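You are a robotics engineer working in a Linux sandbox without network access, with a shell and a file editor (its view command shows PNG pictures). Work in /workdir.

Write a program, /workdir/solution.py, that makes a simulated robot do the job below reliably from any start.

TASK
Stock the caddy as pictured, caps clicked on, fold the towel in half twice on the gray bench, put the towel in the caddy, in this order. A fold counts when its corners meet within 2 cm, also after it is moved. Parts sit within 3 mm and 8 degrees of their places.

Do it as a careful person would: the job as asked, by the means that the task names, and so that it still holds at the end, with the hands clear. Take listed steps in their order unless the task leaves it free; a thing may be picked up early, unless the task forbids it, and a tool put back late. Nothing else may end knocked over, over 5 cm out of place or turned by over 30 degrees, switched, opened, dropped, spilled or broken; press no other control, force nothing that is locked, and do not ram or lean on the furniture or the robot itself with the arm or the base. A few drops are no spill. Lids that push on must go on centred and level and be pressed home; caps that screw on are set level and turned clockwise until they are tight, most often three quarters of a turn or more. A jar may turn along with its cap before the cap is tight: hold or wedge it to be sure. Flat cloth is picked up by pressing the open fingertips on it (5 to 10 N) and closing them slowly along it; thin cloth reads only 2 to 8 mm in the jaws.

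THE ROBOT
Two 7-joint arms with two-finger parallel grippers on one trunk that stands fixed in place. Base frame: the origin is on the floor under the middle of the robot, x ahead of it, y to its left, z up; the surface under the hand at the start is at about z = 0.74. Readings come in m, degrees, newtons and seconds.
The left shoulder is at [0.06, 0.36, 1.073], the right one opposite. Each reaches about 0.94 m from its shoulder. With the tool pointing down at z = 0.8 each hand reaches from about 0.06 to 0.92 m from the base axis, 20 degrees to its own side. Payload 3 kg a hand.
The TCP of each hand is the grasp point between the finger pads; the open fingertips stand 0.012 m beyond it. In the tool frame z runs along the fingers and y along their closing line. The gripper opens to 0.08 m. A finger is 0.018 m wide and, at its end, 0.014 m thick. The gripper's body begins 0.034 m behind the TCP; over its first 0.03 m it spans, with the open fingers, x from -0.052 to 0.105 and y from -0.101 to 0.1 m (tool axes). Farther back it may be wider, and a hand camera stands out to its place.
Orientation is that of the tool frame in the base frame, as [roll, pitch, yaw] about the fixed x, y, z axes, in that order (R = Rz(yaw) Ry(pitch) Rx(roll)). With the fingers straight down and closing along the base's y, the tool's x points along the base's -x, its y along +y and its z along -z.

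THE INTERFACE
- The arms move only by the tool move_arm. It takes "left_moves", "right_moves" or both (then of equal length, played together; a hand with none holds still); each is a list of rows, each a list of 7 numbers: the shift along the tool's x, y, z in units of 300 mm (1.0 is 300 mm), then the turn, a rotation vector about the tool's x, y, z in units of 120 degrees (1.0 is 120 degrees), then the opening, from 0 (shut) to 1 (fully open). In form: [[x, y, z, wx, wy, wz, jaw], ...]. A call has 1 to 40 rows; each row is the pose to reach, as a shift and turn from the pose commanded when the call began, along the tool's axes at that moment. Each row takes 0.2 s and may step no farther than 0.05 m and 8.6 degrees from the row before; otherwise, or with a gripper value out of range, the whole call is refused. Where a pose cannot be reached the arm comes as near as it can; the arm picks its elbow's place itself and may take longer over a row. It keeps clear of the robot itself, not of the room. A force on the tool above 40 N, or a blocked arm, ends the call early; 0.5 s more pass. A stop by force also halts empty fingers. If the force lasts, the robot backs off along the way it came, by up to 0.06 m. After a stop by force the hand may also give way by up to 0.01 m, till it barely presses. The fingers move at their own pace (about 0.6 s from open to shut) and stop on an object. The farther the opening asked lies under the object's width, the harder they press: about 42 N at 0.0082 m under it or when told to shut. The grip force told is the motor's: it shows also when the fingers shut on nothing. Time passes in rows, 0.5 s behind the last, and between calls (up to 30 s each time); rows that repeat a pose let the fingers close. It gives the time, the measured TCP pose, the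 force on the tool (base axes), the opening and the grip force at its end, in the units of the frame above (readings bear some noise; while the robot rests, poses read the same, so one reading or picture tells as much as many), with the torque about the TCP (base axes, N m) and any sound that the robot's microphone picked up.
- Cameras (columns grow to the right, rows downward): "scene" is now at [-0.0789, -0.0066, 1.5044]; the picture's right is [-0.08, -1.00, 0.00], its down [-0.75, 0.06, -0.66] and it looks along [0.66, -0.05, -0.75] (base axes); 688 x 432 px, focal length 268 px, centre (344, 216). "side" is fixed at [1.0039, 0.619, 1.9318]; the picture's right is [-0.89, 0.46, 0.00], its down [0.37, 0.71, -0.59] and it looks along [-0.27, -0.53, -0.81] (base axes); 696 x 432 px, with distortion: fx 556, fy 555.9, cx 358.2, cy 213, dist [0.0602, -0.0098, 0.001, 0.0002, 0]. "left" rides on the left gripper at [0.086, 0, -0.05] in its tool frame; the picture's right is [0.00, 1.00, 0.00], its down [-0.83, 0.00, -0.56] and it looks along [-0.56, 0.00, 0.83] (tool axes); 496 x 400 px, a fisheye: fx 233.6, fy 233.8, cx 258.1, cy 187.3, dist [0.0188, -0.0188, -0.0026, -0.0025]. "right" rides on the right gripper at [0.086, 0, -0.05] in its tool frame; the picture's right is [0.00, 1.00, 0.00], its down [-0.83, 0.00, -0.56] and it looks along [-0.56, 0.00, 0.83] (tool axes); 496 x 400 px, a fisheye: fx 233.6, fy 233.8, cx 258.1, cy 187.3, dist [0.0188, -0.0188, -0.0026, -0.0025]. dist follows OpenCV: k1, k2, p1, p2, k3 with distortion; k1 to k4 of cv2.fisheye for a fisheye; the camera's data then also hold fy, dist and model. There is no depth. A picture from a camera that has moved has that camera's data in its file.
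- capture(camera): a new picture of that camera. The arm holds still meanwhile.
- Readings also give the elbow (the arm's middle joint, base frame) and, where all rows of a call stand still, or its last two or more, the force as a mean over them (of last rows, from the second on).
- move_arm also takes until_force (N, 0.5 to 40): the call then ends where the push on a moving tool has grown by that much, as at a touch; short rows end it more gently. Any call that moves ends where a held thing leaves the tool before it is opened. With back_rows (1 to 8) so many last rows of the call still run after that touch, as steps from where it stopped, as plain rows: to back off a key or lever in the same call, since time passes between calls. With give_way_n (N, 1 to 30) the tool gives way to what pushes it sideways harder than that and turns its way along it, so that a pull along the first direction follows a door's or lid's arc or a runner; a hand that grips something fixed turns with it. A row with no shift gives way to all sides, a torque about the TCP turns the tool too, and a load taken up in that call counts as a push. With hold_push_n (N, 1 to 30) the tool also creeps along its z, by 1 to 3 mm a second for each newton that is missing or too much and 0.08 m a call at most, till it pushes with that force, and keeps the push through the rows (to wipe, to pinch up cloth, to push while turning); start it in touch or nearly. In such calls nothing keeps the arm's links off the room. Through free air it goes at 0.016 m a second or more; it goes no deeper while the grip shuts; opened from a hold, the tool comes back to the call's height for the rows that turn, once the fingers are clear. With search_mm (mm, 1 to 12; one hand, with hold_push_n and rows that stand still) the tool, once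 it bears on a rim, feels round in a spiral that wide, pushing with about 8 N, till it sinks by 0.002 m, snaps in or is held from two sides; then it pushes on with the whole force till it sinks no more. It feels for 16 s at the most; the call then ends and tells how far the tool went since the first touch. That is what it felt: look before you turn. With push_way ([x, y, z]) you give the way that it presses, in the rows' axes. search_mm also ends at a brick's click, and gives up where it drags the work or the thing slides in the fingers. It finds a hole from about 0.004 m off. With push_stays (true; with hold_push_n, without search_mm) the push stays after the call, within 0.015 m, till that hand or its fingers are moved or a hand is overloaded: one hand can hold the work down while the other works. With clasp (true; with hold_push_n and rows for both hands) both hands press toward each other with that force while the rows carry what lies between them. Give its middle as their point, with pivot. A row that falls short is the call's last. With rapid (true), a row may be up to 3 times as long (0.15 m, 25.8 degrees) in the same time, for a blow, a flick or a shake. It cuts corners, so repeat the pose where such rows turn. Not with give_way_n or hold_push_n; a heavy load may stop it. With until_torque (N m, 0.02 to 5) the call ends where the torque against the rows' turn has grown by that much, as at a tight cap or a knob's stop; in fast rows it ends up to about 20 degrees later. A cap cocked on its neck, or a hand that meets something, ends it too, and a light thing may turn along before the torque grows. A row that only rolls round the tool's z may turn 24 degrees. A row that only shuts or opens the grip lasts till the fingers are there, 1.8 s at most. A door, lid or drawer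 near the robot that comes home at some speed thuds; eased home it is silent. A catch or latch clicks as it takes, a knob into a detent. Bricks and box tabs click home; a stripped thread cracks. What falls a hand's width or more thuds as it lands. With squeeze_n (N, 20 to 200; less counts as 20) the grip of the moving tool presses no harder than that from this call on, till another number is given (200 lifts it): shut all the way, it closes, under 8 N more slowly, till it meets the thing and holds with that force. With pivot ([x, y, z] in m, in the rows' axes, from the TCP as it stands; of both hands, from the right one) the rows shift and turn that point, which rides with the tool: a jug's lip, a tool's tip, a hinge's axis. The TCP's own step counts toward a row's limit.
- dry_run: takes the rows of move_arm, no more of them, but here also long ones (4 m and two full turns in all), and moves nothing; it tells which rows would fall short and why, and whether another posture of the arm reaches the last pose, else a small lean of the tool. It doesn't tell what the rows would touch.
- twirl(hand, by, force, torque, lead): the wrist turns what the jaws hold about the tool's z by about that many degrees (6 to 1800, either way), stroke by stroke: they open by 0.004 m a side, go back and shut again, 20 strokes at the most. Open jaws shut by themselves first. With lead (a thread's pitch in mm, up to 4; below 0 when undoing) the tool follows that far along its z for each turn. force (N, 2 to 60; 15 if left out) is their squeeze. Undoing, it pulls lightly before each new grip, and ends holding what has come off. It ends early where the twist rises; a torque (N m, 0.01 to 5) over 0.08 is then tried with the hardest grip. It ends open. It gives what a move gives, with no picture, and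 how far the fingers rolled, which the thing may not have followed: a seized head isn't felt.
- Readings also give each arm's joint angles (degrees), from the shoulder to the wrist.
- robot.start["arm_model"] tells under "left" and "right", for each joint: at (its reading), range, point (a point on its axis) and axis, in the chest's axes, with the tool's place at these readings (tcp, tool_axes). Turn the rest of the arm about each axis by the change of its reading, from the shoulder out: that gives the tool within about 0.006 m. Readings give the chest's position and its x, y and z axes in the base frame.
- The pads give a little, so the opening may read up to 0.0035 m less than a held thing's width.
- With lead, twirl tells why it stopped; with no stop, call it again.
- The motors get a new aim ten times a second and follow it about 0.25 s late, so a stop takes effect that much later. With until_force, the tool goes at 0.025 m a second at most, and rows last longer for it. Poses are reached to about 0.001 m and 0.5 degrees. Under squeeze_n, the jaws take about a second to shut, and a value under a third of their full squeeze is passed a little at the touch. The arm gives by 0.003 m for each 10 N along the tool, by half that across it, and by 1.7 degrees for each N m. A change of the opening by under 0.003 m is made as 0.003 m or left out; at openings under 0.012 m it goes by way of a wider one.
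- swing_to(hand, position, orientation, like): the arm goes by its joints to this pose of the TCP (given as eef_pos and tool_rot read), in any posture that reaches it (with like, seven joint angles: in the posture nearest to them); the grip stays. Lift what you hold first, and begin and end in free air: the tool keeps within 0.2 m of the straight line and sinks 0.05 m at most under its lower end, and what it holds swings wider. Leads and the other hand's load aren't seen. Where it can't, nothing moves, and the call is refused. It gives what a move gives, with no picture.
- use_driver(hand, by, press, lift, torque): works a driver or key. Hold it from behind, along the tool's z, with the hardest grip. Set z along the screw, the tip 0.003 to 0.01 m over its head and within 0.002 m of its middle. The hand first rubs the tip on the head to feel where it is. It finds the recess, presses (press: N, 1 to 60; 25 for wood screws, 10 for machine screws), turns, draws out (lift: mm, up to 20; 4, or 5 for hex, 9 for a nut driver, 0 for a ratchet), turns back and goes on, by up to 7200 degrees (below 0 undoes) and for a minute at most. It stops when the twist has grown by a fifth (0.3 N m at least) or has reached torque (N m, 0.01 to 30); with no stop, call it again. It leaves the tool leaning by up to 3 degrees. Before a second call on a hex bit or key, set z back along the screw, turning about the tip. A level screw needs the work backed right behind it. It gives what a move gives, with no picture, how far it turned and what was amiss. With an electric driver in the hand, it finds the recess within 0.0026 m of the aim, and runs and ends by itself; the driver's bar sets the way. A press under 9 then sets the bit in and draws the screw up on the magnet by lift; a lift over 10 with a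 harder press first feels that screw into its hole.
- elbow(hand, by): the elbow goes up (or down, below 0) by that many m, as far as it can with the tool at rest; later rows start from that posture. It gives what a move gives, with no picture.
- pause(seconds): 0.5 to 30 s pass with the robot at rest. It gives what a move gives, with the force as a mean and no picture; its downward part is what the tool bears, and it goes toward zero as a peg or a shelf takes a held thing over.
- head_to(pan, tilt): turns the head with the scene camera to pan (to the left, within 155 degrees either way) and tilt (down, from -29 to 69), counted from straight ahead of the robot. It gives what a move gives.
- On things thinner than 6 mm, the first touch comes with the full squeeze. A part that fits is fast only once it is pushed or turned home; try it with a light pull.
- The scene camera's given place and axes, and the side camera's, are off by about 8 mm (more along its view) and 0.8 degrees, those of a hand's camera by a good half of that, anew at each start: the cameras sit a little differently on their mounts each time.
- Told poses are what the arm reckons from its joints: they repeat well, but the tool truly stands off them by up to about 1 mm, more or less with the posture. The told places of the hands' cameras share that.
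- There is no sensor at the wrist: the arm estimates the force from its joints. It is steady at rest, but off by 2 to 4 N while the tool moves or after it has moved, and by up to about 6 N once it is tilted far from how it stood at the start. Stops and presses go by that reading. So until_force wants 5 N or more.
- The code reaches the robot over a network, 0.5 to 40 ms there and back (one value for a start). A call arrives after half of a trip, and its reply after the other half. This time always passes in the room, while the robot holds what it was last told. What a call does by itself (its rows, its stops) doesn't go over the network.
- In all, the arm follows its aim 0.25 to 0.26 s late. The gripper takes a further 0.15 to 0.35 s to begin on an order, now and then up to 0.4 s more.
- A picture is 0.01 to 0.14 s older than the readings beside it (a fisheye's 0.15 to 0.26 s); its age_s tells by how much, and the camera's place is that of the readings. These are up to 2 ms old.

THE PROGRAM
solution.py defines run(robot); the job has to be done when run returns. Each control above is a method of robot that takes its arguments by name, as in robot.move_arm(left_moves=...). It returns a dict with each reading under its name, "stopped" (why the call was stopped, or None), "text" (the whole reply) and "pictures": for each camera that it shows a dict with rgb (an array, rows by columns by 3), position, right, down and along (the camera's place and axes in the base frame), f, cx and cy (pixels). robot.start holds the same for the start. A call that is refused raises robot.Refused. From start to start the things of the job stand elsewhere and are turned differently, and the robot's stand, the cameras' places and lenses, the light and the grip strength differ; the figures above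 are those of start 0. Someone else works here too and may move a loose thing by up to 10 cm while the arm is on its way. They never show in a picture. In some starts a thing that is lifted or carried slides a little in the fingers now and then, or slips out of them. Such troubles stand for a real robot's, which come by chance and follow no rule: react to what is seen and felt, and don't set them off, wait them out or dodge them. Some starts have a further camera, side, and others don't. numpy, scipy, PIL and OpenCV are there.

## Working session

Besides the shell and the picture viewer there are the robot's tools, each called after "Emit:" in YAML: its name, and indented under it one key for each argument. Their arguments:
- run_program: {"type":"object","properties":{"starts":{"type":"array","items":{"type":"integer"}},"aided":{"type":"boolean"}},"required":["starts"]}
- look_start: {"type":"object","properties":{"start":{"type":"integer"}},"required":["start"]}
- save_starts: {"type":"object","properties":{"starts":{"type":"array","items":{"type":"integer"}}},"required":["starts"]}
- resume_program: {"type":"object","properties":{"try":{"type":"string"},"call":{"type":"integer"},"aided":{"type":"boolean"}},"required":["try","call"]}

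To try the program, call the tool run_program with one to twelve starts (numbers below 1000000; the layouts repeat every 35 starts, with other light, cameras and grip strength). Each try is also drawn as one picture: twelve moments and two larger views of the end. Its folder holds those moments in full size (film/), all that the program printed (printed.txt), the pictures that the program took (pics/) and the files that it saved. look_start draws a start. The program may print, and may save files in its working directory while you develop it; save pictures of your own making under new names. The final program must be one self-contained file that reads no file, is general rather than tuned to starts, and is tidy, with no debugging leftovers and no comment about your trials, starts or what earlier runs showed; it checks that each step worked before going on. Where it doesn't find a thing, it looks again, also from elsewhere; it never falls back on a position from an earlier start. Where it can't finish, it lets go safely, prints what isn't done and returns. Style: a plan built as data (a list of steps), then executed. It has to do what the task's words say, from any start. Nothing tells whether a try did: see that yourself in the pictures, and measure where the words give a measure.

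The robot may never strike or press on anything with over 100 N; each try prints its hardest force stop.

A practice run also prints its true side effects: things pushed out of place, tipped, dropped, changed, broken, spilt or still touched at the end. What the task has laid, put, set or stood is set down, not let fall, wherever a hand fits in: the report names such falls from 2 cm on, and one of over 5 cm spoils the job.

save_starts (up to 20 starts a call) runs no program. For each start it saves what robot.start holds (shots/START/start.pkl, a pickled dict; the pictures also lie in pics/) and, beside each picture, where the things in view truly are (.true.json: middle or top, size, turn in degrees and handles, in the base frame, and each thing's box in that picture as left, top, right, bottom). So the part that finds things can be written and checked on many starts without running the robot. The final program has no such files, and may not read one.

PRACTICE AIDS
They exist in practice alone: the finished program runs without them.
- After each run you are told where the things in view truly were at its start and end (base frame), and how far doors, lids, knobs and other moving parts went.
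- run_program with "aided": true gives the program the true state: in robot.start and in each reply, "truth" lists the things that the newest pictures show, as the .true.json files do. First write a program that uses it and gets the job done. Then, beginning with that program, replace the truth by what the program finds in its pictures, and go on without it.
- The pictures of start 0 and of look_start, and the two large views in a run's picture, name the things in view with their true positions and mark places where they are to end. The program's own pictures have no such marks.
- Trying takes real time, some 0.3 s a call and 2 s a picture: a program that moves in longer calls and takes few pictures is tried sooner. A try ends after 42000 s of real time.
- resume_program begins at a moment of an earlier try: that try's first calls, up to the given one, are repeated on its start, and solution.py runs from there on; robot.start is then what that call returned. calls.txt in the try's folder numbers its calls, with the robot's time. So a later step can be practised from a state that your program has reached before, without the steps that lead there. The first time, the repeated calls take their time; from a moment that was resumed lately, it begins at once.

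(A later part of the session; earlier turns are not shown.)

```bash
cd /workdir; ls -R runs/003_start0 | head -70; cut -c1-400 runs/003_start0/printed.txt | head -60; cat runs/003_start0/calls.txt | cut -c1-200 | head
```

```text
runs/003_start0:
calls.txt
film
film.png
log.pkl
pics
printed.txt
solution.py

runs/003_start0/film:
00_0s.png
01_6s.png
02_6s.png
03_14s.png
04_14s.png
05_17s.png
06_17s.png
07_23s.png
08_23s.png
09_23s.png
10_23s.png
11_24s.png

runs/003_start0/pics:
000_left.json
000_left.png
000_right.json
000_right.png
000_scene.json
000_scene.png
000_side.json
000_side.png
002_right.json
002_right.png
004_right.json
004_right.png
006_right.json
006_right.png
009_left.json
009_left.png
011_left.json
011_left.png
016_right.json
016_right.png
018_right.json
018_right.png
019_scene.json
019_scene.png
023_right.json
023_right.png
024_scene.json
024_scene.png
['Refused', 'start']
go right [ 0.56 -0.45  0.9 ] n 4 -> [0.5597, -0.4503, 0.8998] [180.0, 0.0, 179.9] [-0.5, 0.3, -0.4] 0.08 None t 1.6 real 0.9 []
time: 1.6
left_eef_pos: [0.5966, 0.2006, 1.0397]
left_tool_rot: [180.0, 0.0, 180.0]
left_force: [0.2, 1.0, 0.6]
left_wrist_torque: [-0.22, 0.08, 0.06]
left_gripper_width: 0.08
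left_gripper_force: 0.1
left_joint angles: [9.4, 3.9, 7.3, 118.6, -0.6, 57.6, 17.0]
left_elbow: [0.1601, 0.3331, 1.3828]
right_eef_pos: [0.5597, -0.4503, 0.8998]
right_tool_rot: [180.0, 0.0, 179.9]
right_force: [-0.5, 0.3, -0.4]
right_wrist_torque: [-0.01, 0.07, 0.13]
right_gripper_width: 0.08
right_gripper_force: 0.1
right_joint angles: [-6.8, 8.9, -3.4, 135.8, 1.0, 35.3, -10.8]
right_elbow: [0.1891, -0.3801, 1.372]
right joints allow a turn about the tool's z of: [130.0, -200.0]
chest position: [-0.0001, -0.0001, 1.0732]
chest axes: [[1.0, -0.0001, 0.0], [0.0001, 1.0, 0.0], [0.0, 0.0, 1.0]]
head pan, tilt: [-4.5, 48.5]
dict_keys(['stopped', 'text', 'time', 'left_eef_pos', 'left_tool_rot', 'left_force', 'left_wrist_torque', 'left_gripper_width', 'left_gripper_force', 'left_joint angles', 'left_elbow', 'right_eef_pos', 'right_tool_rot', 'right_force', 'right_wrist_torque', 'right_gripper_width', 'right_gripper_force', 'right_joint angles', 'right_elbow', "right joints allow a turn about the tool's z of", 'chest po
cap right real 0.5 ['right'] None
taken
dict_keys(['stopped', 'text', 'taken', 'truth', 'pictures'])
go right [ 0.57 -0.45  0.82] n 3 -> [0.5702, -0.4499, 0.8196] [180.0, 0.0, 179.9] [0.1, 0.6, 2.1] 0.08 None t 2.7 real 0.7 []
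cap right real 0.5 ['right'] None
go right [ 0.53 -0.45  0.8 ] n 2 -> [0.5303, -0.4501, 0.7997] [180.0, 0.1, 179.9] [0.9, 0.7, 0.6] 0.0243 None t 4.2 real 0.9 []
cap right real 0.6 ['right'] None
go left [0.7 0.3 0.9] n 6 -> [0.7005, 0.2992, 0.9001] [-179.9, -0.1, 180.0] [0.8, -1.9, 0.7] 0.08 None t 6.0 real 1.2 []
cap left real 0.6 ['left'] None
go left [0.6  0.22 0.89] n 4 -> [0.5996, 0.2197, 0.8899] [179.9, 0.1, -179.9] [-0.6, -0.8, 0.7] 0.08 None t 7.4 real 1.0 []
cap left real 0.6 ['left'] None
go left [0.55 0.1  1.  ] n 5 -> [0.5497, 0.1004, 1.0005] [179.9, 0.1, -179.9] [-2.1, -1.2, 1.3] 0.08 None t 9.0 real 1.0 []
go right [ 0.55 -0.35  1.  ] n 6 -> [0.5494, -0.3501, 1.0003] [-179.9, -0.2, 179.9] [0.8, -0.1, -0.6] 0.08 None t 10.8 real 1.2 []
go right [ 0.55 -0.15  0.97] n 14 -> [0.5494, -0.1503, 0.9705] [-179.9, 60.0, -89.9] [-2.9, -0.9, 0.8] 0.08 None t 14.1 real 2.2 []
cap right real 0.7 ['right'] None
go left [0.55 0.08 1.  ] n 12 -> [0.5505, 0.0795, 0.9997] [179.9, -0.1, -90.2] [-1.4, -0.8, 0.1] 0.08 None t 17.4 real 2.0 []
cap right real 0.5 ['right'] None
cap scene real 0.5 ['scene'] None
go left [0.55 0.08 1.  ] n 12 -> [0.5502, 0.0796, 1.0001] [-179.9, -0.1, 179.5] [-1.0, -1.4, 1.5] 0.08 None t 20.4 real 1.9 []
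go left [0.55 0.08 1.  ] n 12 -> [0.5501, 0.0794, 1.0] [-179.9, -0.1, 89.9] [-2.0, -1.1, 0.0] 0.08 None t 23.4 real 1.9 []
cap right real 0.9 ['right'] None
cap scene real 0.6 ['scene'] None
{'stopped': None, 'text': 'left hand would fall short: row 2 (row 2: the arm is stretched; short by 0.671 m and 0.0 degrees; no clear posture reaches the last pose from here)', 'left hand would fall short': 'row 2 (row 2: the arm is stretched; short by 0.671 m and 0.0 degrees; no clear posture reaches the last pose from here)', 'truth': [{'name': 'polish bottle', 'centre': [0.801, 0.242, 0.758], '
1 1.6 s move_arm
2 1.6 s capture
3 2.7 s move_arm
4 2.8 s capture
5 4.2 s move_arm
6 4.3 s capture
7 6.0 s move_arm
8 6.1 s capture
9 7.4 s move_arm
10 7.5 s capture
```

```bash
cd /workdir; cat > dev/sheet.py <<'E'
import sys,cv2,numpy as np
def sheet(files,out,cols=2,scale=2.0):
    ims=[]
    for f in files:
        im=cv2.imread(f) if isinstance(f,str) else f
        im=cv2.resize(im,None,fx=scale,fy=scale,interpolation=cv2.INTER_CUBIC)
        if isinstance(f,str): cv2.putText(im,f.split('/')[-1],(5,15),0,.5,(0,255,255),1)
        ims.append(im)
    h=max(i.shape[0] for i in ims); w=max(i.shape[1] for i in ims)
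    rows=(len(ims)+cols-1)//cols
    W=np.zeros((rows*h,cols*w,3),np.uint8)
    for k,i in enumerate(ims): W[(k//cols)*h:(k//cols)*h+i.shape[0],(k%cols)*w:(k%cols)*w+i.shape[1]]=i
    cv2.imwrite(out,W)
if __name__=='__main__':
    sheet(sys.argv[4:],sys.argv[1],int(sys.argv[2]),float(sys.argv[3]))
E
R=runs/003_start0/pics; python3 dev/sheet.py dev/a.png 2 1.7 $R/004_right.png $R/006_right.png $R/009_left.png $R/011_left.png;  python3 dev/sheet.py dev/b.png 2 1.5 $R/016_right.png $R/018_right.png $R/023_right.png $R/024_scene.png
```

```text
(no output)
```

View /workdir/dev/a.png

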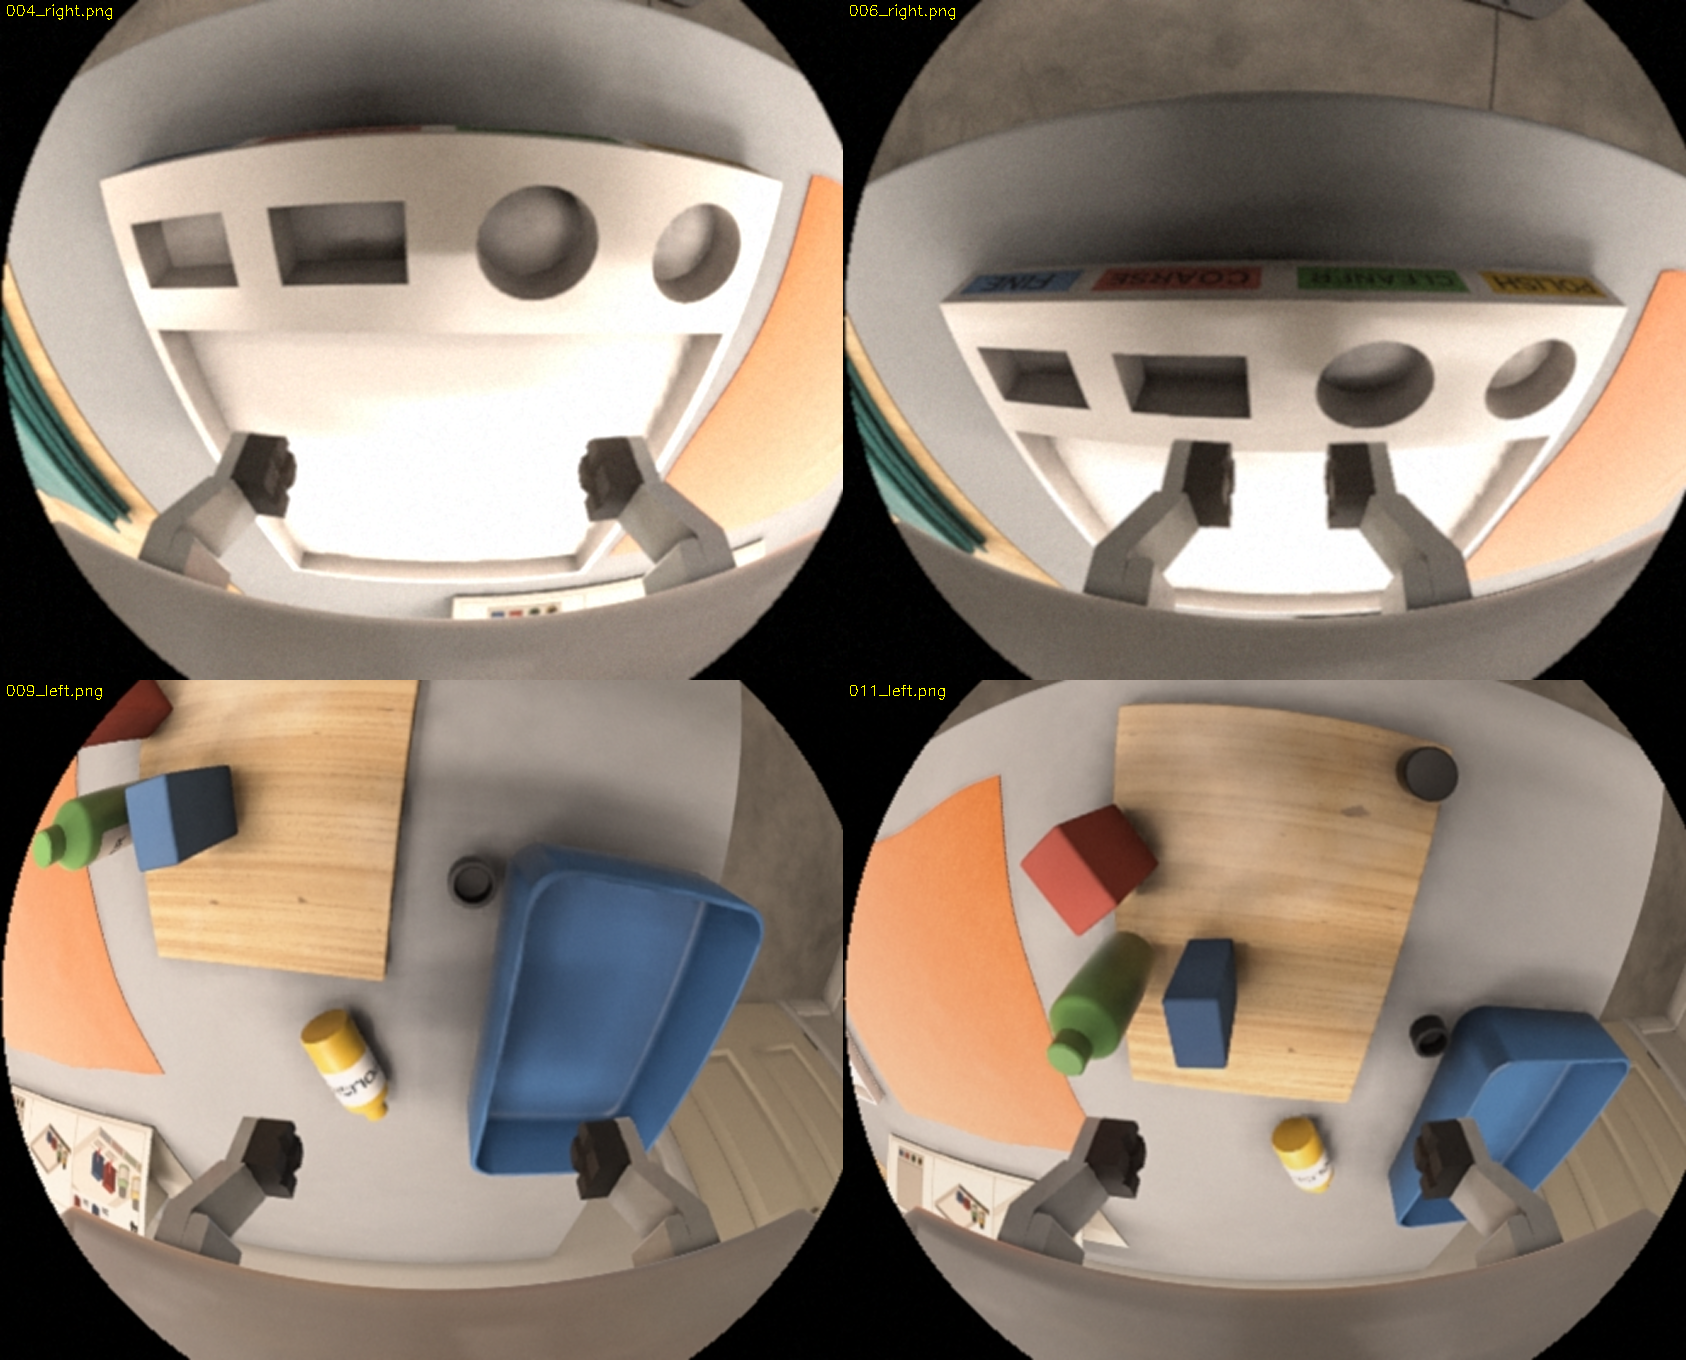

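View /workdir/dev/b.png

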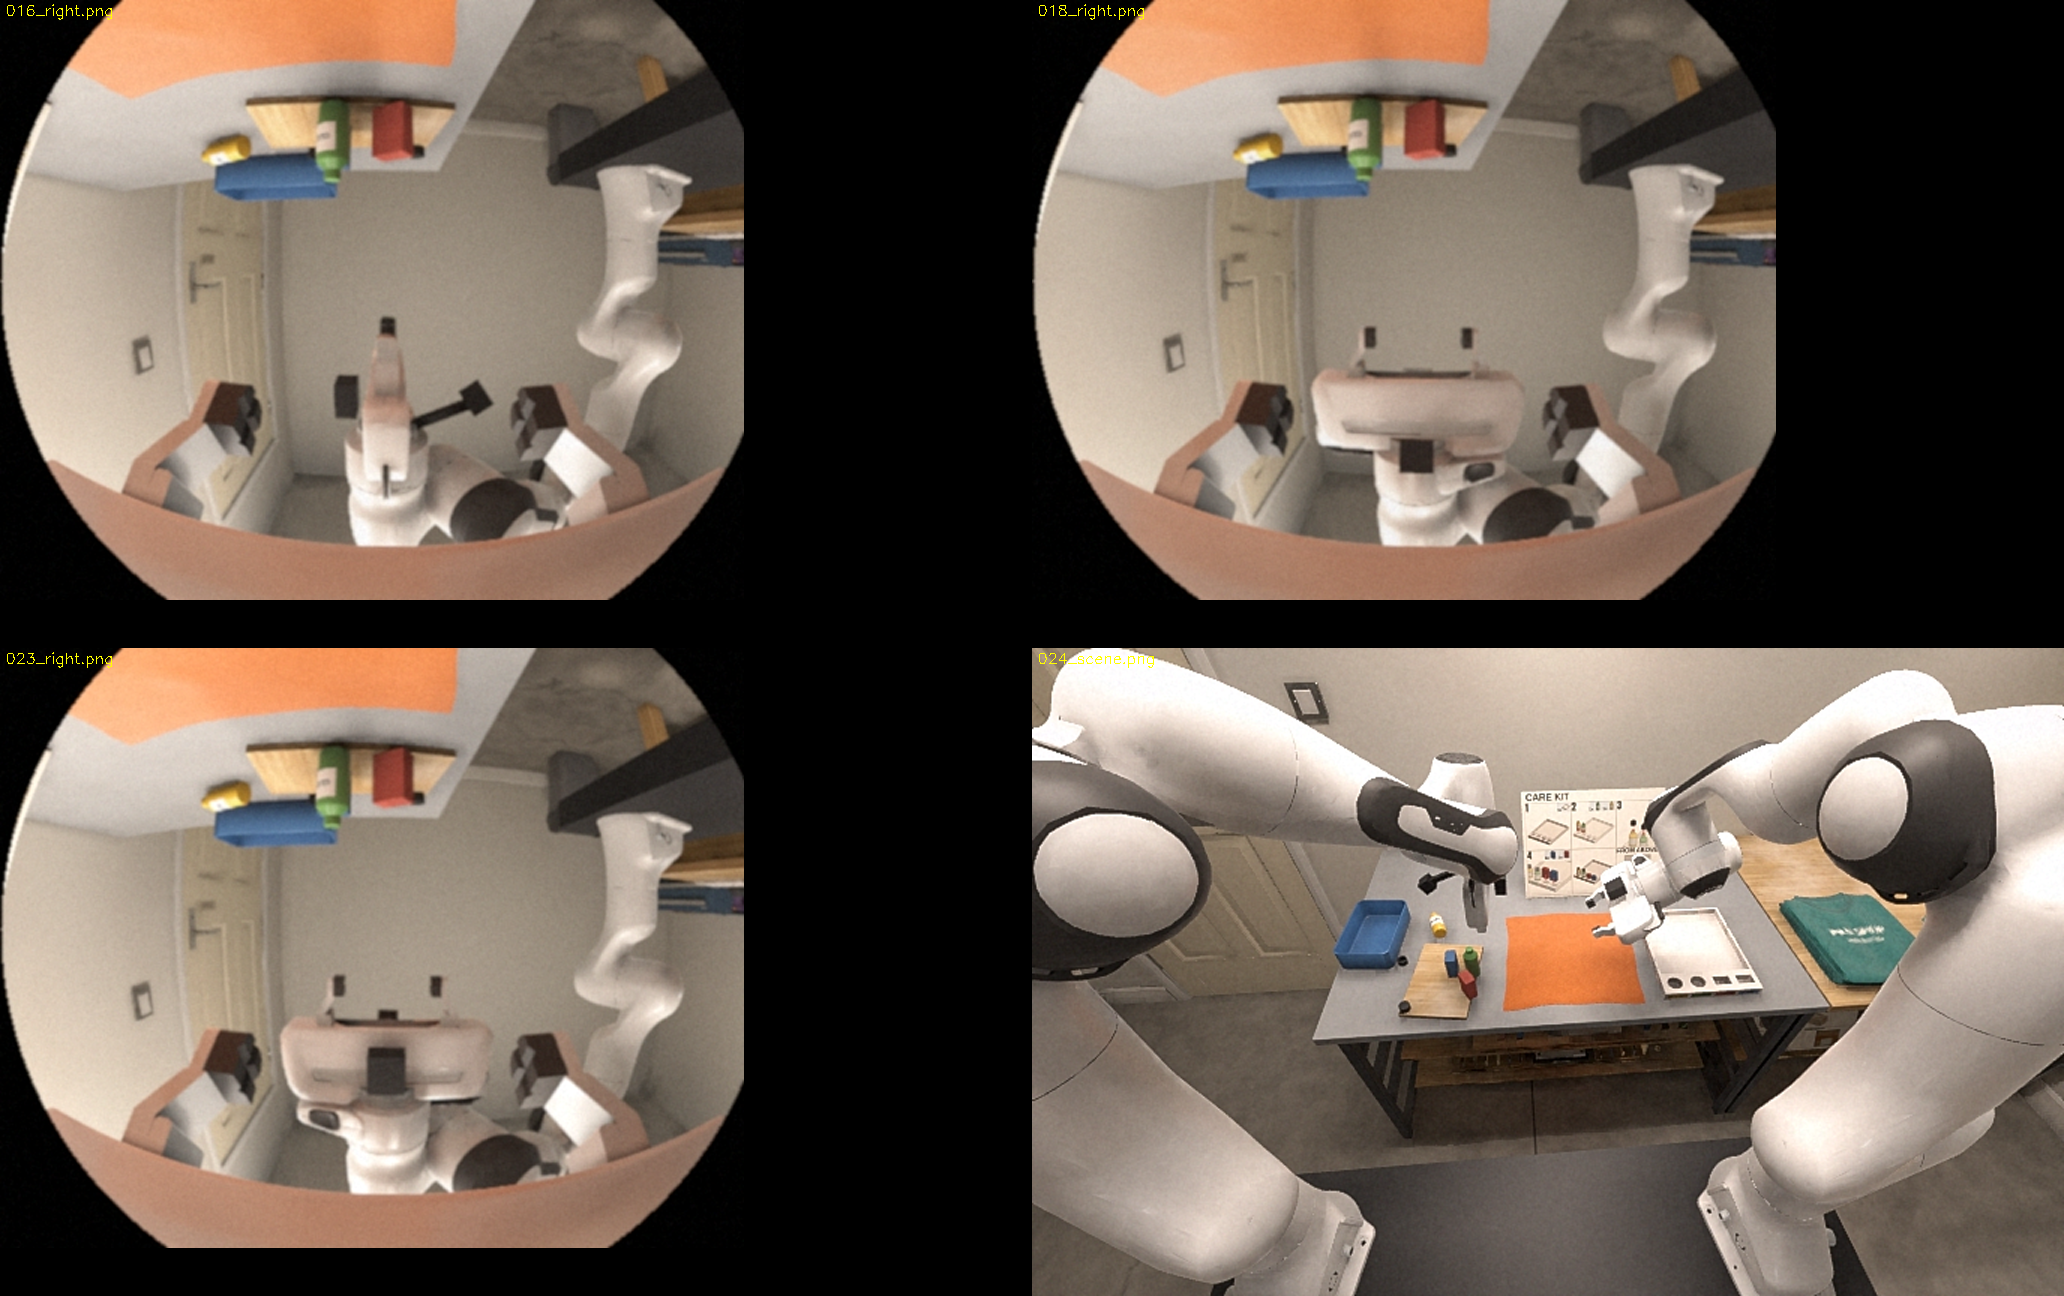

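```bash
cd /workdir; cat > dev/xbase.py <<'E'
import numpy as np, time, pickle, cv2
from scipy.spatial.transform import Rotation as Rot
np.set_printoptions(precision=4,suppress=True,linewidth=200)
def pose(p,R):
    T=np.eye(4);T[:3,:3]=R;T[:3,3]=p;return T
DOWN=np.diag([-1.,1,-1])
def Rz(a): return Rot.from_euler('z',a,degrees=True).as_matrix()
def Ry(a): return Rot.from_euler('y',a,degrees=True).as_matrix()
def Rx(a): return Rot.from_euler('x',a,degrees=True).as_matrix()
def blend(A,B,t):
    rv=Rot.from_matrix(A[:3,:3].T@B[:3,:3]).as_rotvec()
    return pose(A[:3,3]+(B[:3,3]-A[:3,3])*t,A[:3,:3]@Rot.from_rotvec(rv*t).as_matrix())
def ang(A,B): return np.degrees(Rot.from_matrix(A[:3,:3].T@B[:3,:3]).magnitude())
class Bot:
    def __init__(s,robot):
        s.r=robot; s.last=robot.start; s.log=[]
        s.cmd={h:s.meas(h) for h in('left','right')}; s.jaw={h:min(1,s.last[h+'_gripper_width']/.08) for h in('left','right')}
    def meas(s,h):
        return pose(s.last[h+'_eef_pos'],Rot.from_euler('xyz',s.last[h+'_tool_rot'],degrees=True).as_matrix())
    def rows(s,h,Ts,jaws):
        A=np.linalg.inv(s.cmd[h]); out=[]
        for T,j in zip(Ts,jaws):
            D=A@T
            out.append([*map(float,D[:3,3]/.3),*map(float,Rot.from_matrix(D[:3,:3]).as_rotvec(degrees=True)/120),float(j)])
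        return out
    def go(s,paths,jaw=None,step=.04,n=None,ramp=False,quiet=False,**kw):
        paths={h:(p if isinstance(p,list) else [p]) for h,p in paths.items()}
        m=len(next(iter(paths.values()))); tr={h:[] for h in paths}; prev=dict(s.cmd)
        for i in range(m):
            k=n or int(max(max(1,np.ceil(np.linalg.norm(p[i][:3,3]-prev[h][:3,3])/step),np.ceil(ang(p[i],prev[h])/8)) for h,p in paths.items()))
            for h,p in paths.items():
                tr[h]+=[blend(prev[h],p[i],(j+1)/k) for j in range(k)]; prev[h]=p[i]
        N=len(tr[h]); J={h:(np.linspace(s.jaw[h],jaw,N+1)[1:] if ramp else [s.jaw[h] if jaw is None else jaw]*N) for h in paths}
        for a in range(0,N,40):
            s.last=s.r.move_arm(**{h+'_moves':s.rows(h,tr[h][a:a+40],J[h][a:a+40]) for h in paths},**kw)
            for h in paths:
                s.jaw[h]=J[h][a:a+40][-1]; T=tr[h][a:a+40][-1]; M=s.meas(h)
                s.cmd[h]=M if s.last['stopped'] or 'hold_push_n' in kw or np.linalg.norm(M[:3,3]-T[:3,3])>.004 else T
            if s.last['stopped']: break
        if not quiet:
          for h in paths:
            print('go',h,paths[h][-1][:3,3],'n',N,'->',s.last[h+'_eef_pos'],s.last[h+'_tool_rot'],'F',s.last[h+'_force'],'w',s.last[h+'_gripper_width'],s.last[h+'_gripper_force'],s.last['stopped'],'t',s.last['time'])
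        ex=[l for l in s.last['text'].split('\n') if not l.startswith(('time','left_','right_','chest','head')) and 'joints allow' not in l]
        if ex: print('   ',ex)
        s.log.append(s.last)
        return s.last
    def up(s,hs,dz,**kw): return s.go({h:pose(s.cmd[h][:3,3]+[0,0,dz],s.cmd[h][:3,:3]) for h in hs},**kw)
    def cap(s,c):
        r=s.r.capture(camera=c); s.log.append(r); return r
    def towel(s,c='side'):
        r=s.cap(c); t=[t for t in r['truth'] if t['name']=='towel']
        if t: print('   towel',t[0]['own_corners'],t[0].get('top_z'),t[0].get('lies_open'),{k:v for k,v in t[0].items() if k not in('name','centre','corners','own_corners','top_z','lies_open','box')}); return np.array(t[0]['own_corners'])
    def save(s): pickle.dump([s.r.start]+s.log,open('log.pkl','wb'))
E
cat dev/xbase.py > solution.py; cat >> solution.py <<'E'
def run(robot):
    b=Bot(robot); H=('left','right')
    C=b.towel('scene')
    # near corners 0 (left), 1 (right); close along x
    P={'left':C[0]+[.02,-.025,0],'right':C[1]+[.02,.025,0]}
    R={'left':Rz(90)@DOWN,'right':Rz(-90)@DOWN}
    b.go({h:pose([*P[h][:2],.9],R[h]) for h in H},jaw=.5)
    b.go({h:pose([*P[h][:2],.762],R[h]) for h in H})
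    b.cap('right')
    b.go({h:b.cmd[h] for h in H},n=8,hold_push_n=7)
    b.cap('right')
    b.go({h:b.cmd[h] for h in H},n=12,jaw=0,ramp=True,hold_push_n=7)
    b.cap('right'); b.towel()
    b.up(H,.04,step=.02)
    b.cap('right'); b.cap('left'); b.towel()
    L=.34-.02
    path={h:[] for h in H}
    for a in np.radians(np.arange(30,166,15)):
        for h in H: path[h].append(pose([P[h][0]+L/2*(1-np.cos(a)),P[h][1],.755+.12*np.sin(a)],R[h]))
    b.go({h:path[h][:5] for h in H},step=.025); b.towel(); b.cap('right')
    b.go({h:path[h][5:] for h in H},step=.025); b.towel(); b.cap('right')
    b.go({h:pose([P[h][0]+L,P[h][1],.762],R[h]) for h in H},step=.015); b.towel(); b.cap('right')
    b.go({h:b.cmd[h] for h in H},n=5,jaw=.5,ramp=True); b.towel(); b.cap('right')
    b.up(H,.12); b.towel(); b.cap('right'); b.cap('left')
    b.save()
E
```

```text
(no output)
```

Emit:
run_program:
  starts: [21]
  aided: true

```text
start 21: the program ran to its end; ended at 21 s after 29 calls; force stops 2, the hardest at 55 N; side effects: none; picture: runs/004_start21/film.png
truly, at the start (base frame, m): polish bottle middle [0.456, 0.285, 0.795], turned -171.0 degrees; cleaner bottle middle [0.526, 0.227, 0.795], turned -155.0 degrees; red buffing block middle [0.635, 0.286, 0.752], turned 112.0 degrees; blue buffing block middle [0.41, 0.26, 0.782], turned 111.0 degrees; black bottle cap middle [0.555, 0.343, 0.76], turned 122.0 degrees; black bottle cap middle [0.38, 0.314, 0.76], turned 120.0 degrees; towel middle [0.517, -0.071, 0.741], its own corners [[0.343, 0.109, 0.741], [0.342, -0.233, 0.741], [0.683, -0.243, 0.741], [0.684, 0.1, 0.741]], 100% lying open; gray bench top [0.697, -0.07, 0.74], turned 90.0 degrees; caddy top [0.531, -0.4, 0.746], turned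 -90.0 degrees; care goods board middle [0.472, 0.258, 0.746], turned -81.0 degrees; caddy middle [0.502, -0.4, 0.752], turned -90.0 degrees; towel tub middle [0.767, 0.415, 0.77], turned -107.0 degrees; care kit leaflet middle [0.855, -0.105, 0.873], turned -97.0 degrees
truly, at the end (base frame, m): polish bottle middle [0.456, 0.285, 0.795], turned -171.0 degrees; cleaner bottle middle [0.526, 0.227, 0.795], turned -155.0 degrees; red buffing block middle [0.635, 0.286, 0.752], turned 112.0 degrees; blue buffing block middle [0.41, 0.26, 0.782], turned 111.0 degrees; black bottle cap middle [0.555, 0.343, 0.76], turned 122.0 degrees; black bottle cap middle [0.38, 0.314, 0.76], turned 120.0 degrees; towel middle [0.516, -0.071, 0.741], its own corners [[0.343, 0.109, 0.741], [0.34, -0.233, 0.741], [0.681, -0.244, 0.741], [0.683, 0.1, 0.741]], 100% lying open; gray bench top [0.697, -0.07, 0.74], turned 90.0 degrees; caddy top [0.531, -0.4, 0.746], turned -90.0 degrees; care kit leaflet middle [0.857, -0.105, 0.873], turned -96.0 degrees; care goods board middle [0.472, 0.258, 0.746], turned -81.0 degrees; caddy middle [0.502, -0.4, 0.752], turned -90.0 degrees; towel tub middle [0.767, 0.415, 0.77], turned -107.0 degrees
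741], [0.683, 0.1, 0.741]] 0.742 1.0 {}
go left [0.3623 0.0833 0.7942] n 3 -> [0.362, 0.083, 0.7931] [-179.9, 0.1, -89.9] F [0.8, 2.2, -0.8] w 0.0 18.5 None t 11.2
go right [ 0.3635 -0.208   0.7939] n 3 -> [0.3632, -0.2073, 0.7936] [179.9, 0.1, 90.2] F [-0.1, -0.2, -0.1] w 0.0 20.5 None t 11.2
    ['stops so far: 2, the hardest at 55 N']
   towel [[0.343, 0.109, 0.741], [0.34, -0.233, 0.741], [0.681, -0.244, 0.741], [0.683, 0.1, 0.741]] 0.742 1.0 {}
go left [0.523 0.084 0.875] n 10 -> [0.5226, 0.0844, 0.8747] [179.9, 0.1, -89.9] F [3.2, -0.1, 0.9] w 0.0 18.8 None t 13.8
go right [ 0.522 -0.208  0.875] n 10 -> [0.5219, -0.2075, 0.8753] [180.0, 0.1, 90.2] F [0.4, 1.7, 0.0] w 0.0 20.7 None t 13.8
    ['stops so far: 2, the hardest at 55 N']
   towel [[0.343, 0.109, 0.741], [0.34, -0.233, 0.741], [0.681, -0.244, 0.741], [0.683, 0.1, 0.741]] 0.742 1.0 {}
go left [0.6775 0.084  0.7861] n 10 -> [0.6779, 0.0843, 0.7867] [180.0, 0.1, -89.9] F [0.4, 0.1, 1.9] w 0.0 18.7 None t 16.4
go right [ 0.6765 -0.208   0.7861] n 10 -> [0.6764, -0.208, 0.7858] [-180.0, 0.1, 90.1] F [-1.1, 0.4, 0.2] w 0.0 20.9 None t 16.4
    ['stops so far: 2, the hardest at 55 N']
   towel [[0.343, 0.109, 0.741], [0.34, -0.233, 0.741], [0.681, -0.244, 0.741], [0.683, 0.1, 0.741]] 0.742 1.0 {}
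go left [0.683 0.084 0.762] n 2 -> [0.6825, 0.0848, 0.7619] [180.0, 0.1, -89.9] F [-1.1, 0.3, 1.8] w 0.0 18.8 None t 17.4
go right [ 0.682 -0.208  0.762] n 2 -> [0.6813, -0.2081, 0.7622] [179.8, 0.1, 90.2] F [0.4, 0.4, 0.1] w 0.0 20.4 None t 17.4
    ['stops so far: 2, the hardest at 55 N']
   towel [[0.343, 0.109, 0.741], [0.34, -0.233, 0.741], [0.681, -0.244, 0.741], [0.683, 0.1, 0.741]] 0.742 1.0 {}
go left [0.683 0.084 0.762] n 5 -> [0.6825, 0.0848, 0.7621] [-179.9, 0.1, -89.9] F [-1.1, 0.2, 1.8] w 0.04 0.0 None t 19.6
go right [ 0.682 -0.208  0.762] n 5 -> [0.6813, -0.2081, 0.7621] [179.9, 0.1, 90.2] F [0.5, 0.5, 0.2] w 0.0401 0.0 None t 19.6
    ['stops so far: 2, the hardest at 55 N']
   towel [[0.343, 0.109, 0.741], [0.34, -0.233, 0.741], [0.681, -0.244, 0.741], [0.683, 0.1, 0.741]] 0.742 1.0 {}
go left [0.683 0.084 0.882] n 3 -> [0.6834, 0.0846, 0.8825] [-179.9, 0.0, -89.9] F [0.1, 0.1, -0.1] w 0.04 0.1 None t 20.8
go right [ 0.682 -0.208  0.882] n 3 -> [0.6817, -0.2077, 0.882] [179.9, 0.1, 90.2] F [1.8, 0.2, -0.9] w 0.0401 0.1 None t 20.8
    ['stops so far: 2, the hardest at 55 N']
   towel [[0.343, 0.109, 0.741], [0.34, -0.233, 0.741], [0.681, -0.244, 0.741], [0.683, 0.1, 0.741]] 0.742 1.0 {}
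```

```bash
cd /workdir; R=runs/004_start21; head -16 $R/printed.txt | cut -c1-330; ls $R/pics/*right.png; python3 dev/sheet.py dev/a.png 3 1.1 $(ls $R/pics/*right.png | sed -n 2,4p)
```

```text
   towel [[0.343, 0.109, 0.741], [0.342, -0.233, 0.741], [0.683, -0.243, 0.741], [0.684, 0.1, 0.741]] 0.742 1.0 {}
go left [0.363 0.084 0.9  ] n 12 -> [0.3633, 0.0843, 0.8998] [179.9, 0.0, -89.7] F [1.5, 1.0, 0.8] w 0.04 0.0 None t 3.2
go right [ 0.362 -0.208  0.9  ] n 12 -> [0.3621, -0.2085, 0.8997] [179.7, 0.1, 90.0] F [-0.4, 0.6, -0.6] w 0.04 0.0 None t 3.2
go left [0.363 0.084 0.762] n 4 -> [0.3635, 0.0841, 0.7611] [180.0, 0.0, -90.0] F [0.2, -0.4, 1.6] w 0.04 0.0 None t 5.3
go right [ 0.362 -0.208  0.762] n 4 -> [0.3626, -0.2075, 0.7618] [179.8, -0.1, 90.2] F [-0.1, 0.2, 0.6] w 0.04 0.0 None t 5.3
go left [0.363 0.084 0.762] n 8 -> [0.3623, 0.0835, 0.7555] [180.0, 0.0, -89.9] F [1.3, 2.7, 2.2] w 0.04 0.0 stopped in row 8 (right hand): the force on the tool passed its limit at 55 N (the readings are from after the stop); the commanded pose is now the measured one t 7.4
go right [ 0.362 -0.208  0.762] n 8 -> [0.3625, -0.2077, 0.7544] [179.9, 0.0, 90.2] F [1.8, 1.0, 0.2] w 0.04 0.2 stopped in row 8 (right hand): the force on the tool passed its limit at 55 N (the readings are from after the stop); the commanded pose is now the measured one t 7.4
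    ['stops so far: 1, the hardest at 55 N', 'stopped in row 8 (right hand): the force on the tool passed its limit at 55 N (the readings are from after the stop); the commanded pose is now the measured one']
go left [0.3623 0.0835 0.7555] n 12 -> [0.3623, 0.0833, 0.7542] [180.0, 0.0, -90.0] F [-0.2, 0.3, 3.2] w 0.0371 0.1 stopped in row 1 (right hand): the force on the tool passed its limit at 48 N (the readings are from after the stop); the commanded pose is now the measured one t 9.5
go right [ 0.3625 -0.2077  0.7544] n 12 -> [0.3635, -0.208, 0.7539] [179.8, 0.0, 90.2] F [0.0, 0.4, 3.7] w 0.0349 0.4 stopped in row 1 (right hand): the force on the tool passed its limit at 48 N (the readings are from after the stop); the commanded pose is now the measured one t 9.5
    ['stops so far: 2, the hardest at 55 N', 'stopped in row 1 (right hand): the force on the tool passed its limit at 48 N (the readings are from after the stop); the commanded pose is now the measured one']
   towel [[0.345, 0.109, 0.741], [0.34, -0.233, 0.741], [0.681, -0.244, 0.741], [0.683, 0.1, 0.741]] 0.742 1.0 {}
go left [0.3623 0.0833 0.7942] n 3 -> [0.362, 0.083, 0.7931] [-179.9, 0.1, -89.9] F [0.8, 2.2, -0.8] w 0.0 18.5 None t 11.2
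go right [ 0.3635 -0.208   0.7939] n 3 -> [0.3632, -0.2073, 0.7936] [179.9, 0.1, 90.2] F [-0.1, -0.2, -0.1] w 0.0 20.5 None t 11.2
    ['stops so far: 2, the hardest at 55 N']
   towel [[0.343, 0.109, 0.741], [0.34, -0.233, 0.741], [0.681, -0.244, 0.741], [0.683, 0.1, 0.741]] 0.742 1.0 {}
runs/004_start21/pics/000_right.png
runs/004_start21/pics/005_right.png
runs/004_start21/pics/007_right.png
runs/004_start21/pics/009_right.png
runs/004_start21/pics/013_right.png
runs/004_start21/pics/018_right.png
runs/004_start21/pics/022_right.png
runs/004_start21/pics/025_right.png
runs/004_start21/pics/028_right.png
runs/004_start21/pics/031_right.png
```

View /workdir/dev/a.png

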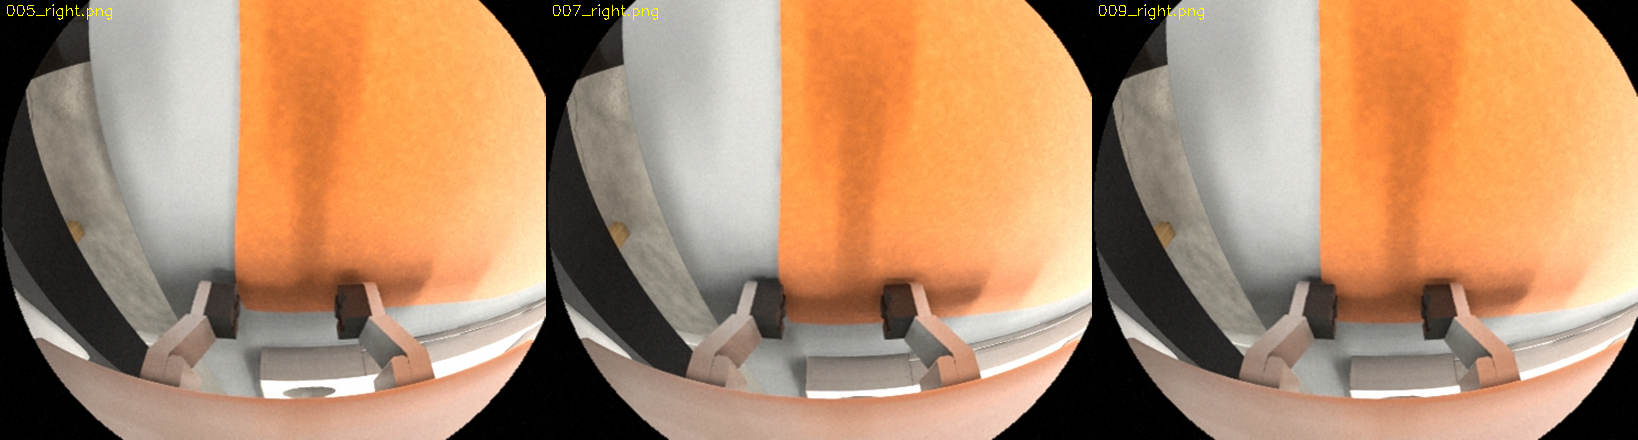

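```bash
cd /workdir; python3 - <<'E'
s=open('dev/xbase.py').read()
s=s.replace("DOWN=np","_f=open('log.txt','w')\ndef print(*a):\n    _f.write(' '.join(map(str,a))+'\\n'); _f.flush()\nDOWN=np",1)
s=s.replace("('time','left_','right_','chest','head')","('time','left_','right_','chest','head','stop')")
s=s.replace("s.last['stopped'],'t'","str(s.last['stopped'])[:90],'t'")
open('dev/xbase.py','w').write(s)
E
cat dev/xbase.py > solution.py; cat >> solution.py <<'E'
def run(robot):
    b=Bot(robot)
    C=b.towel('scene')
    for h,P,R in [('right',C[1]+[.02,.025,0],Rz(-90)@DOWN),('left',C[0]+[.04,-.025,0],Rz(90)@DOWN)]:
        b.go({h:pose([*P[:2],.9],R)},jaw=.5)
        b.go({h:pose([*P[:2],.762],R)})
        b.go({h:pose([*P[:2],.745],R)},step=.002,until_force=5)
        b.go({h:b.cmd[h]},n=5,hold_push_n=7)
        b.cap(h)
        b.go({h:b.cmd[h]},n=12,jaw=0,ramp=True,hold_push_n=7)
        b.cap(h); b.towel()
        b.up([h],.04,step=.02)
        b.cap(h); b.towel()
    b.save()
E
rm -f log.txt
```

```text
(no output)
```

Emit:
run_program:
  starts: [21]
  aided: true

```text
start 21: the program ran to its end; ended at 23 s after 23 calls; force stops 2, the hardest at 54 N; side effects: none; picture: runs/005_start21/film.png
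truly, at the start (base frame, m): polish bottle middle [0.456, 0.285, 0.795], turned -171.0 degrees; cleaner bottle middle [0.526, 0.227, 0.795], turned -155.0 degrees; red buffing block middle [0.635, 0.286, 0.752], turned 112.0 degrees; blue buffing block middle [0.41, 0.26, 0.782], turned 111.0 degrees; black bottle cap middle [0.555, 0.343, 0.76], turned 122.0 degrees; black bottle cap middle [0.38, 0.314, 0.76], turned 120.0 degrees; towel middle [0.517, -0.071, 0.741], its own corners [[0.343, 0.109, 0.741], [0.342, -0.233, 0.741], [0.683, -0.243, 0.741], [0.684, 0.1, 0.741]], 100% lying open; gray bench top [0.697, -0.07, 0.74], turned 90.0 degrees; caddy top [0.531, -0.4, 0.746], turned -90.0 degrees; care goods board middle [0.472, 0.258, 0.746], turned -81.0 degrees; caddy middle [0.502, -0.4, 0.752], turned -90.0 degrees; towel tub middle [0.767, 0.415, 0.77], turned -107.0 degrees; care kit leaflet middle [0.855, -0.105, 0.873], turned -97.0 degrees
truly, at the end (base frame, m): cleaner bottle middle [0.526, 0.227, 0.795], turned -155.0 degrees; red buffing block middle [0.635, 0.286, 0.752], turned 112.0 degrees; blue buffing block middle [0.41, 0.26, 0.782], turned 111.0 degrees; black bottle cap middle [0.555, 0.343, 0.76], turned 122.0 degrees; black bottle cap middle [0.38, 0.314, 0.76], turned 120.0 degrees; towel middle [0.497, -0.054, 0.741], its own corners [[0.328, 0.125, 0.741], [0.32, -0.21, 0.741], [0.661, -0.228, 0.741], [0.663, 0.116, 0.741]], 100% lying open; gray bench top [0.697, -0.07, 0.74], turned 90.0 degrees; caddy top [0.531, -0.4, 0.746], turned -90.0 degrees; care goods board middle [0.472, 0.258, 0.746], turned -81.0 degrees; caddy middle [0.502, -0.4, 0.752], turned -90.0 degrees
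```

```bash
cd /workdir; R=$(ls -d runs/* | tail -1); cat $R/log.txt | cut -c1-330; python3 dev/sheet.py dev/a.png 3 1.1 $(ls $R/pics/*right.png | sed -n 2,4p) $(ls $R/pics/*left.png | sed -n 2,4p)
```

```text
   towel [[0.343, 0.109, 0.741], [0.342, -0.233, 0.741], [0.683, -0.243, 0.741], [0.684, 0.1, 0.741]] 0.742 1.0 {}
go right [ 0.362 -0.208  0.9  ] n 12 -> [0.3616, -0.2087, 0.9001] [179.8, 0.0, 89.9] F [-0.2, 0.6, -0.6] w 0.04 0.0 None t 3.1
go right [ 0.362 -0.208  0.762] n 4 -> [0.3617, -0.2079, 0.762] [-179.9, -0.2, 90.0] F [1.1, -0.7, -1.0] w 0.04 0.0 None t 4.8
go right [ 0.362 -0.208  0.745] n 9 -> [0.3627, -0.2083, 0.7545] [-180.0, -0.2, 90.0] F [-0.2, -0.2, -0.7] w 0.04 0.0 stopped in row 6 (right hand): the force on the tool changed by as much as was asked; the  t 6.5
go right [ 0.3627 -0.2083  0.7545] n 5 -> [0.3623, -0.2078, 0.7536] [179.9, -0.2, 90.0] F [-1.2, 0.2, 3.5] w 0.04 0.1 stopped in row 4 (right hand): the force on the tool passed its limit at 54 N (the reading t 7.8
go right [ 0.3623 -0.2078  0.7536] n 12 -> [0.363, -0.2081, 0.754] [179.8, -0.1, 90.0] F [0.0, 1.8, 3.4] w 0.034 0.1 stopped in row 1 (right hand): the force on the tool passed its limit at 50 N (the reading t 8.9
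   towel [[0.343, 0.109, 0.741], [0.342, -0.234, 0.741], [0.682, -0.244, 0.741], [0.684, 0.1, 0.741]] 0.742 1.0 {}
go right [ 0.363  -0.2081  0.794 ] n 3 -> [0.3629, -0.2078, 0.7929] [179.9, 0.0, 90.0] F [-0.2, 0.6, -1.1] w 0.0 20.9 None t 10.6
   towel [[0.343, 0.109, 0.741], [0.342, -0.234, 0.741], [0.682, -0.244, 0.741], [0.684, 0.1, 0.741]] 0.742 1.0 {}
go left [0.383 0.084 0.9  ] n 12 -> [0.3834, 0.0845, 0.8997] [179.8, -0.1, -90.0] F [3.5, -0.4, 1.5] w 0.04 0.0 None t 13.9
go left [0.383 0.084 0.762] n 4 -> [0.3834, 0.0834, 0.762] [179.9, 0.0, -90.2] F [1.3, 0.7, 1.4] w 0.04 0.1 None t 15.5
go left [0.383 0.084 0.745] n 9 -> [0.3834, 0.0834, 0.7543] [179.9, 0.0, -90.2] F [0.8, 0.5, 2.5] w 0.04 0.1 stopped in row 6 (left hand): the force on the tool changed by as much as was asked; the c t 17.3
go left [0.3834 0.0834 0.7543] n 5 -> [0.3833, 0.0835, 0.7539] [179.9, -0.1, -90.1] F [-0.3, 1.8, 11.4] w 0.04 0.0 None t 18.8
go left [0.3833 0.0835 0.7539] n 12 -> [0.3834, 0.0839, 0.7544] [180.0, -0.2, -89.8] F [-0.3, 0.4, 5.0] w 0.0077 25.4 None t 22.0
   towel [[0.373, 0.108, 0.741], [0.32, -0.209, 0.741], [0.66, -0.228, 0.741], [0.658, 0.116, 0.741]] 0.753 0.98 {}
go left [0.3834 0.0839 0.7944] n 3 -> [0.3827, 0.0833, 0.7764] [180.0, -0.3, -89.8] F [0.4, 2.0, -0.3] w 0.0 0.0 stopped in row 2 (left hand): the held thing left the tool; the commanded pose is now the  t 22.8
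   towel [[0.328, 0.125, 0.741], [0.32, -0.21, 0.741], [0.661, -0.228, 0.741], [0.663, 0.116, 0.741]] 0.748 1.0 {}
```

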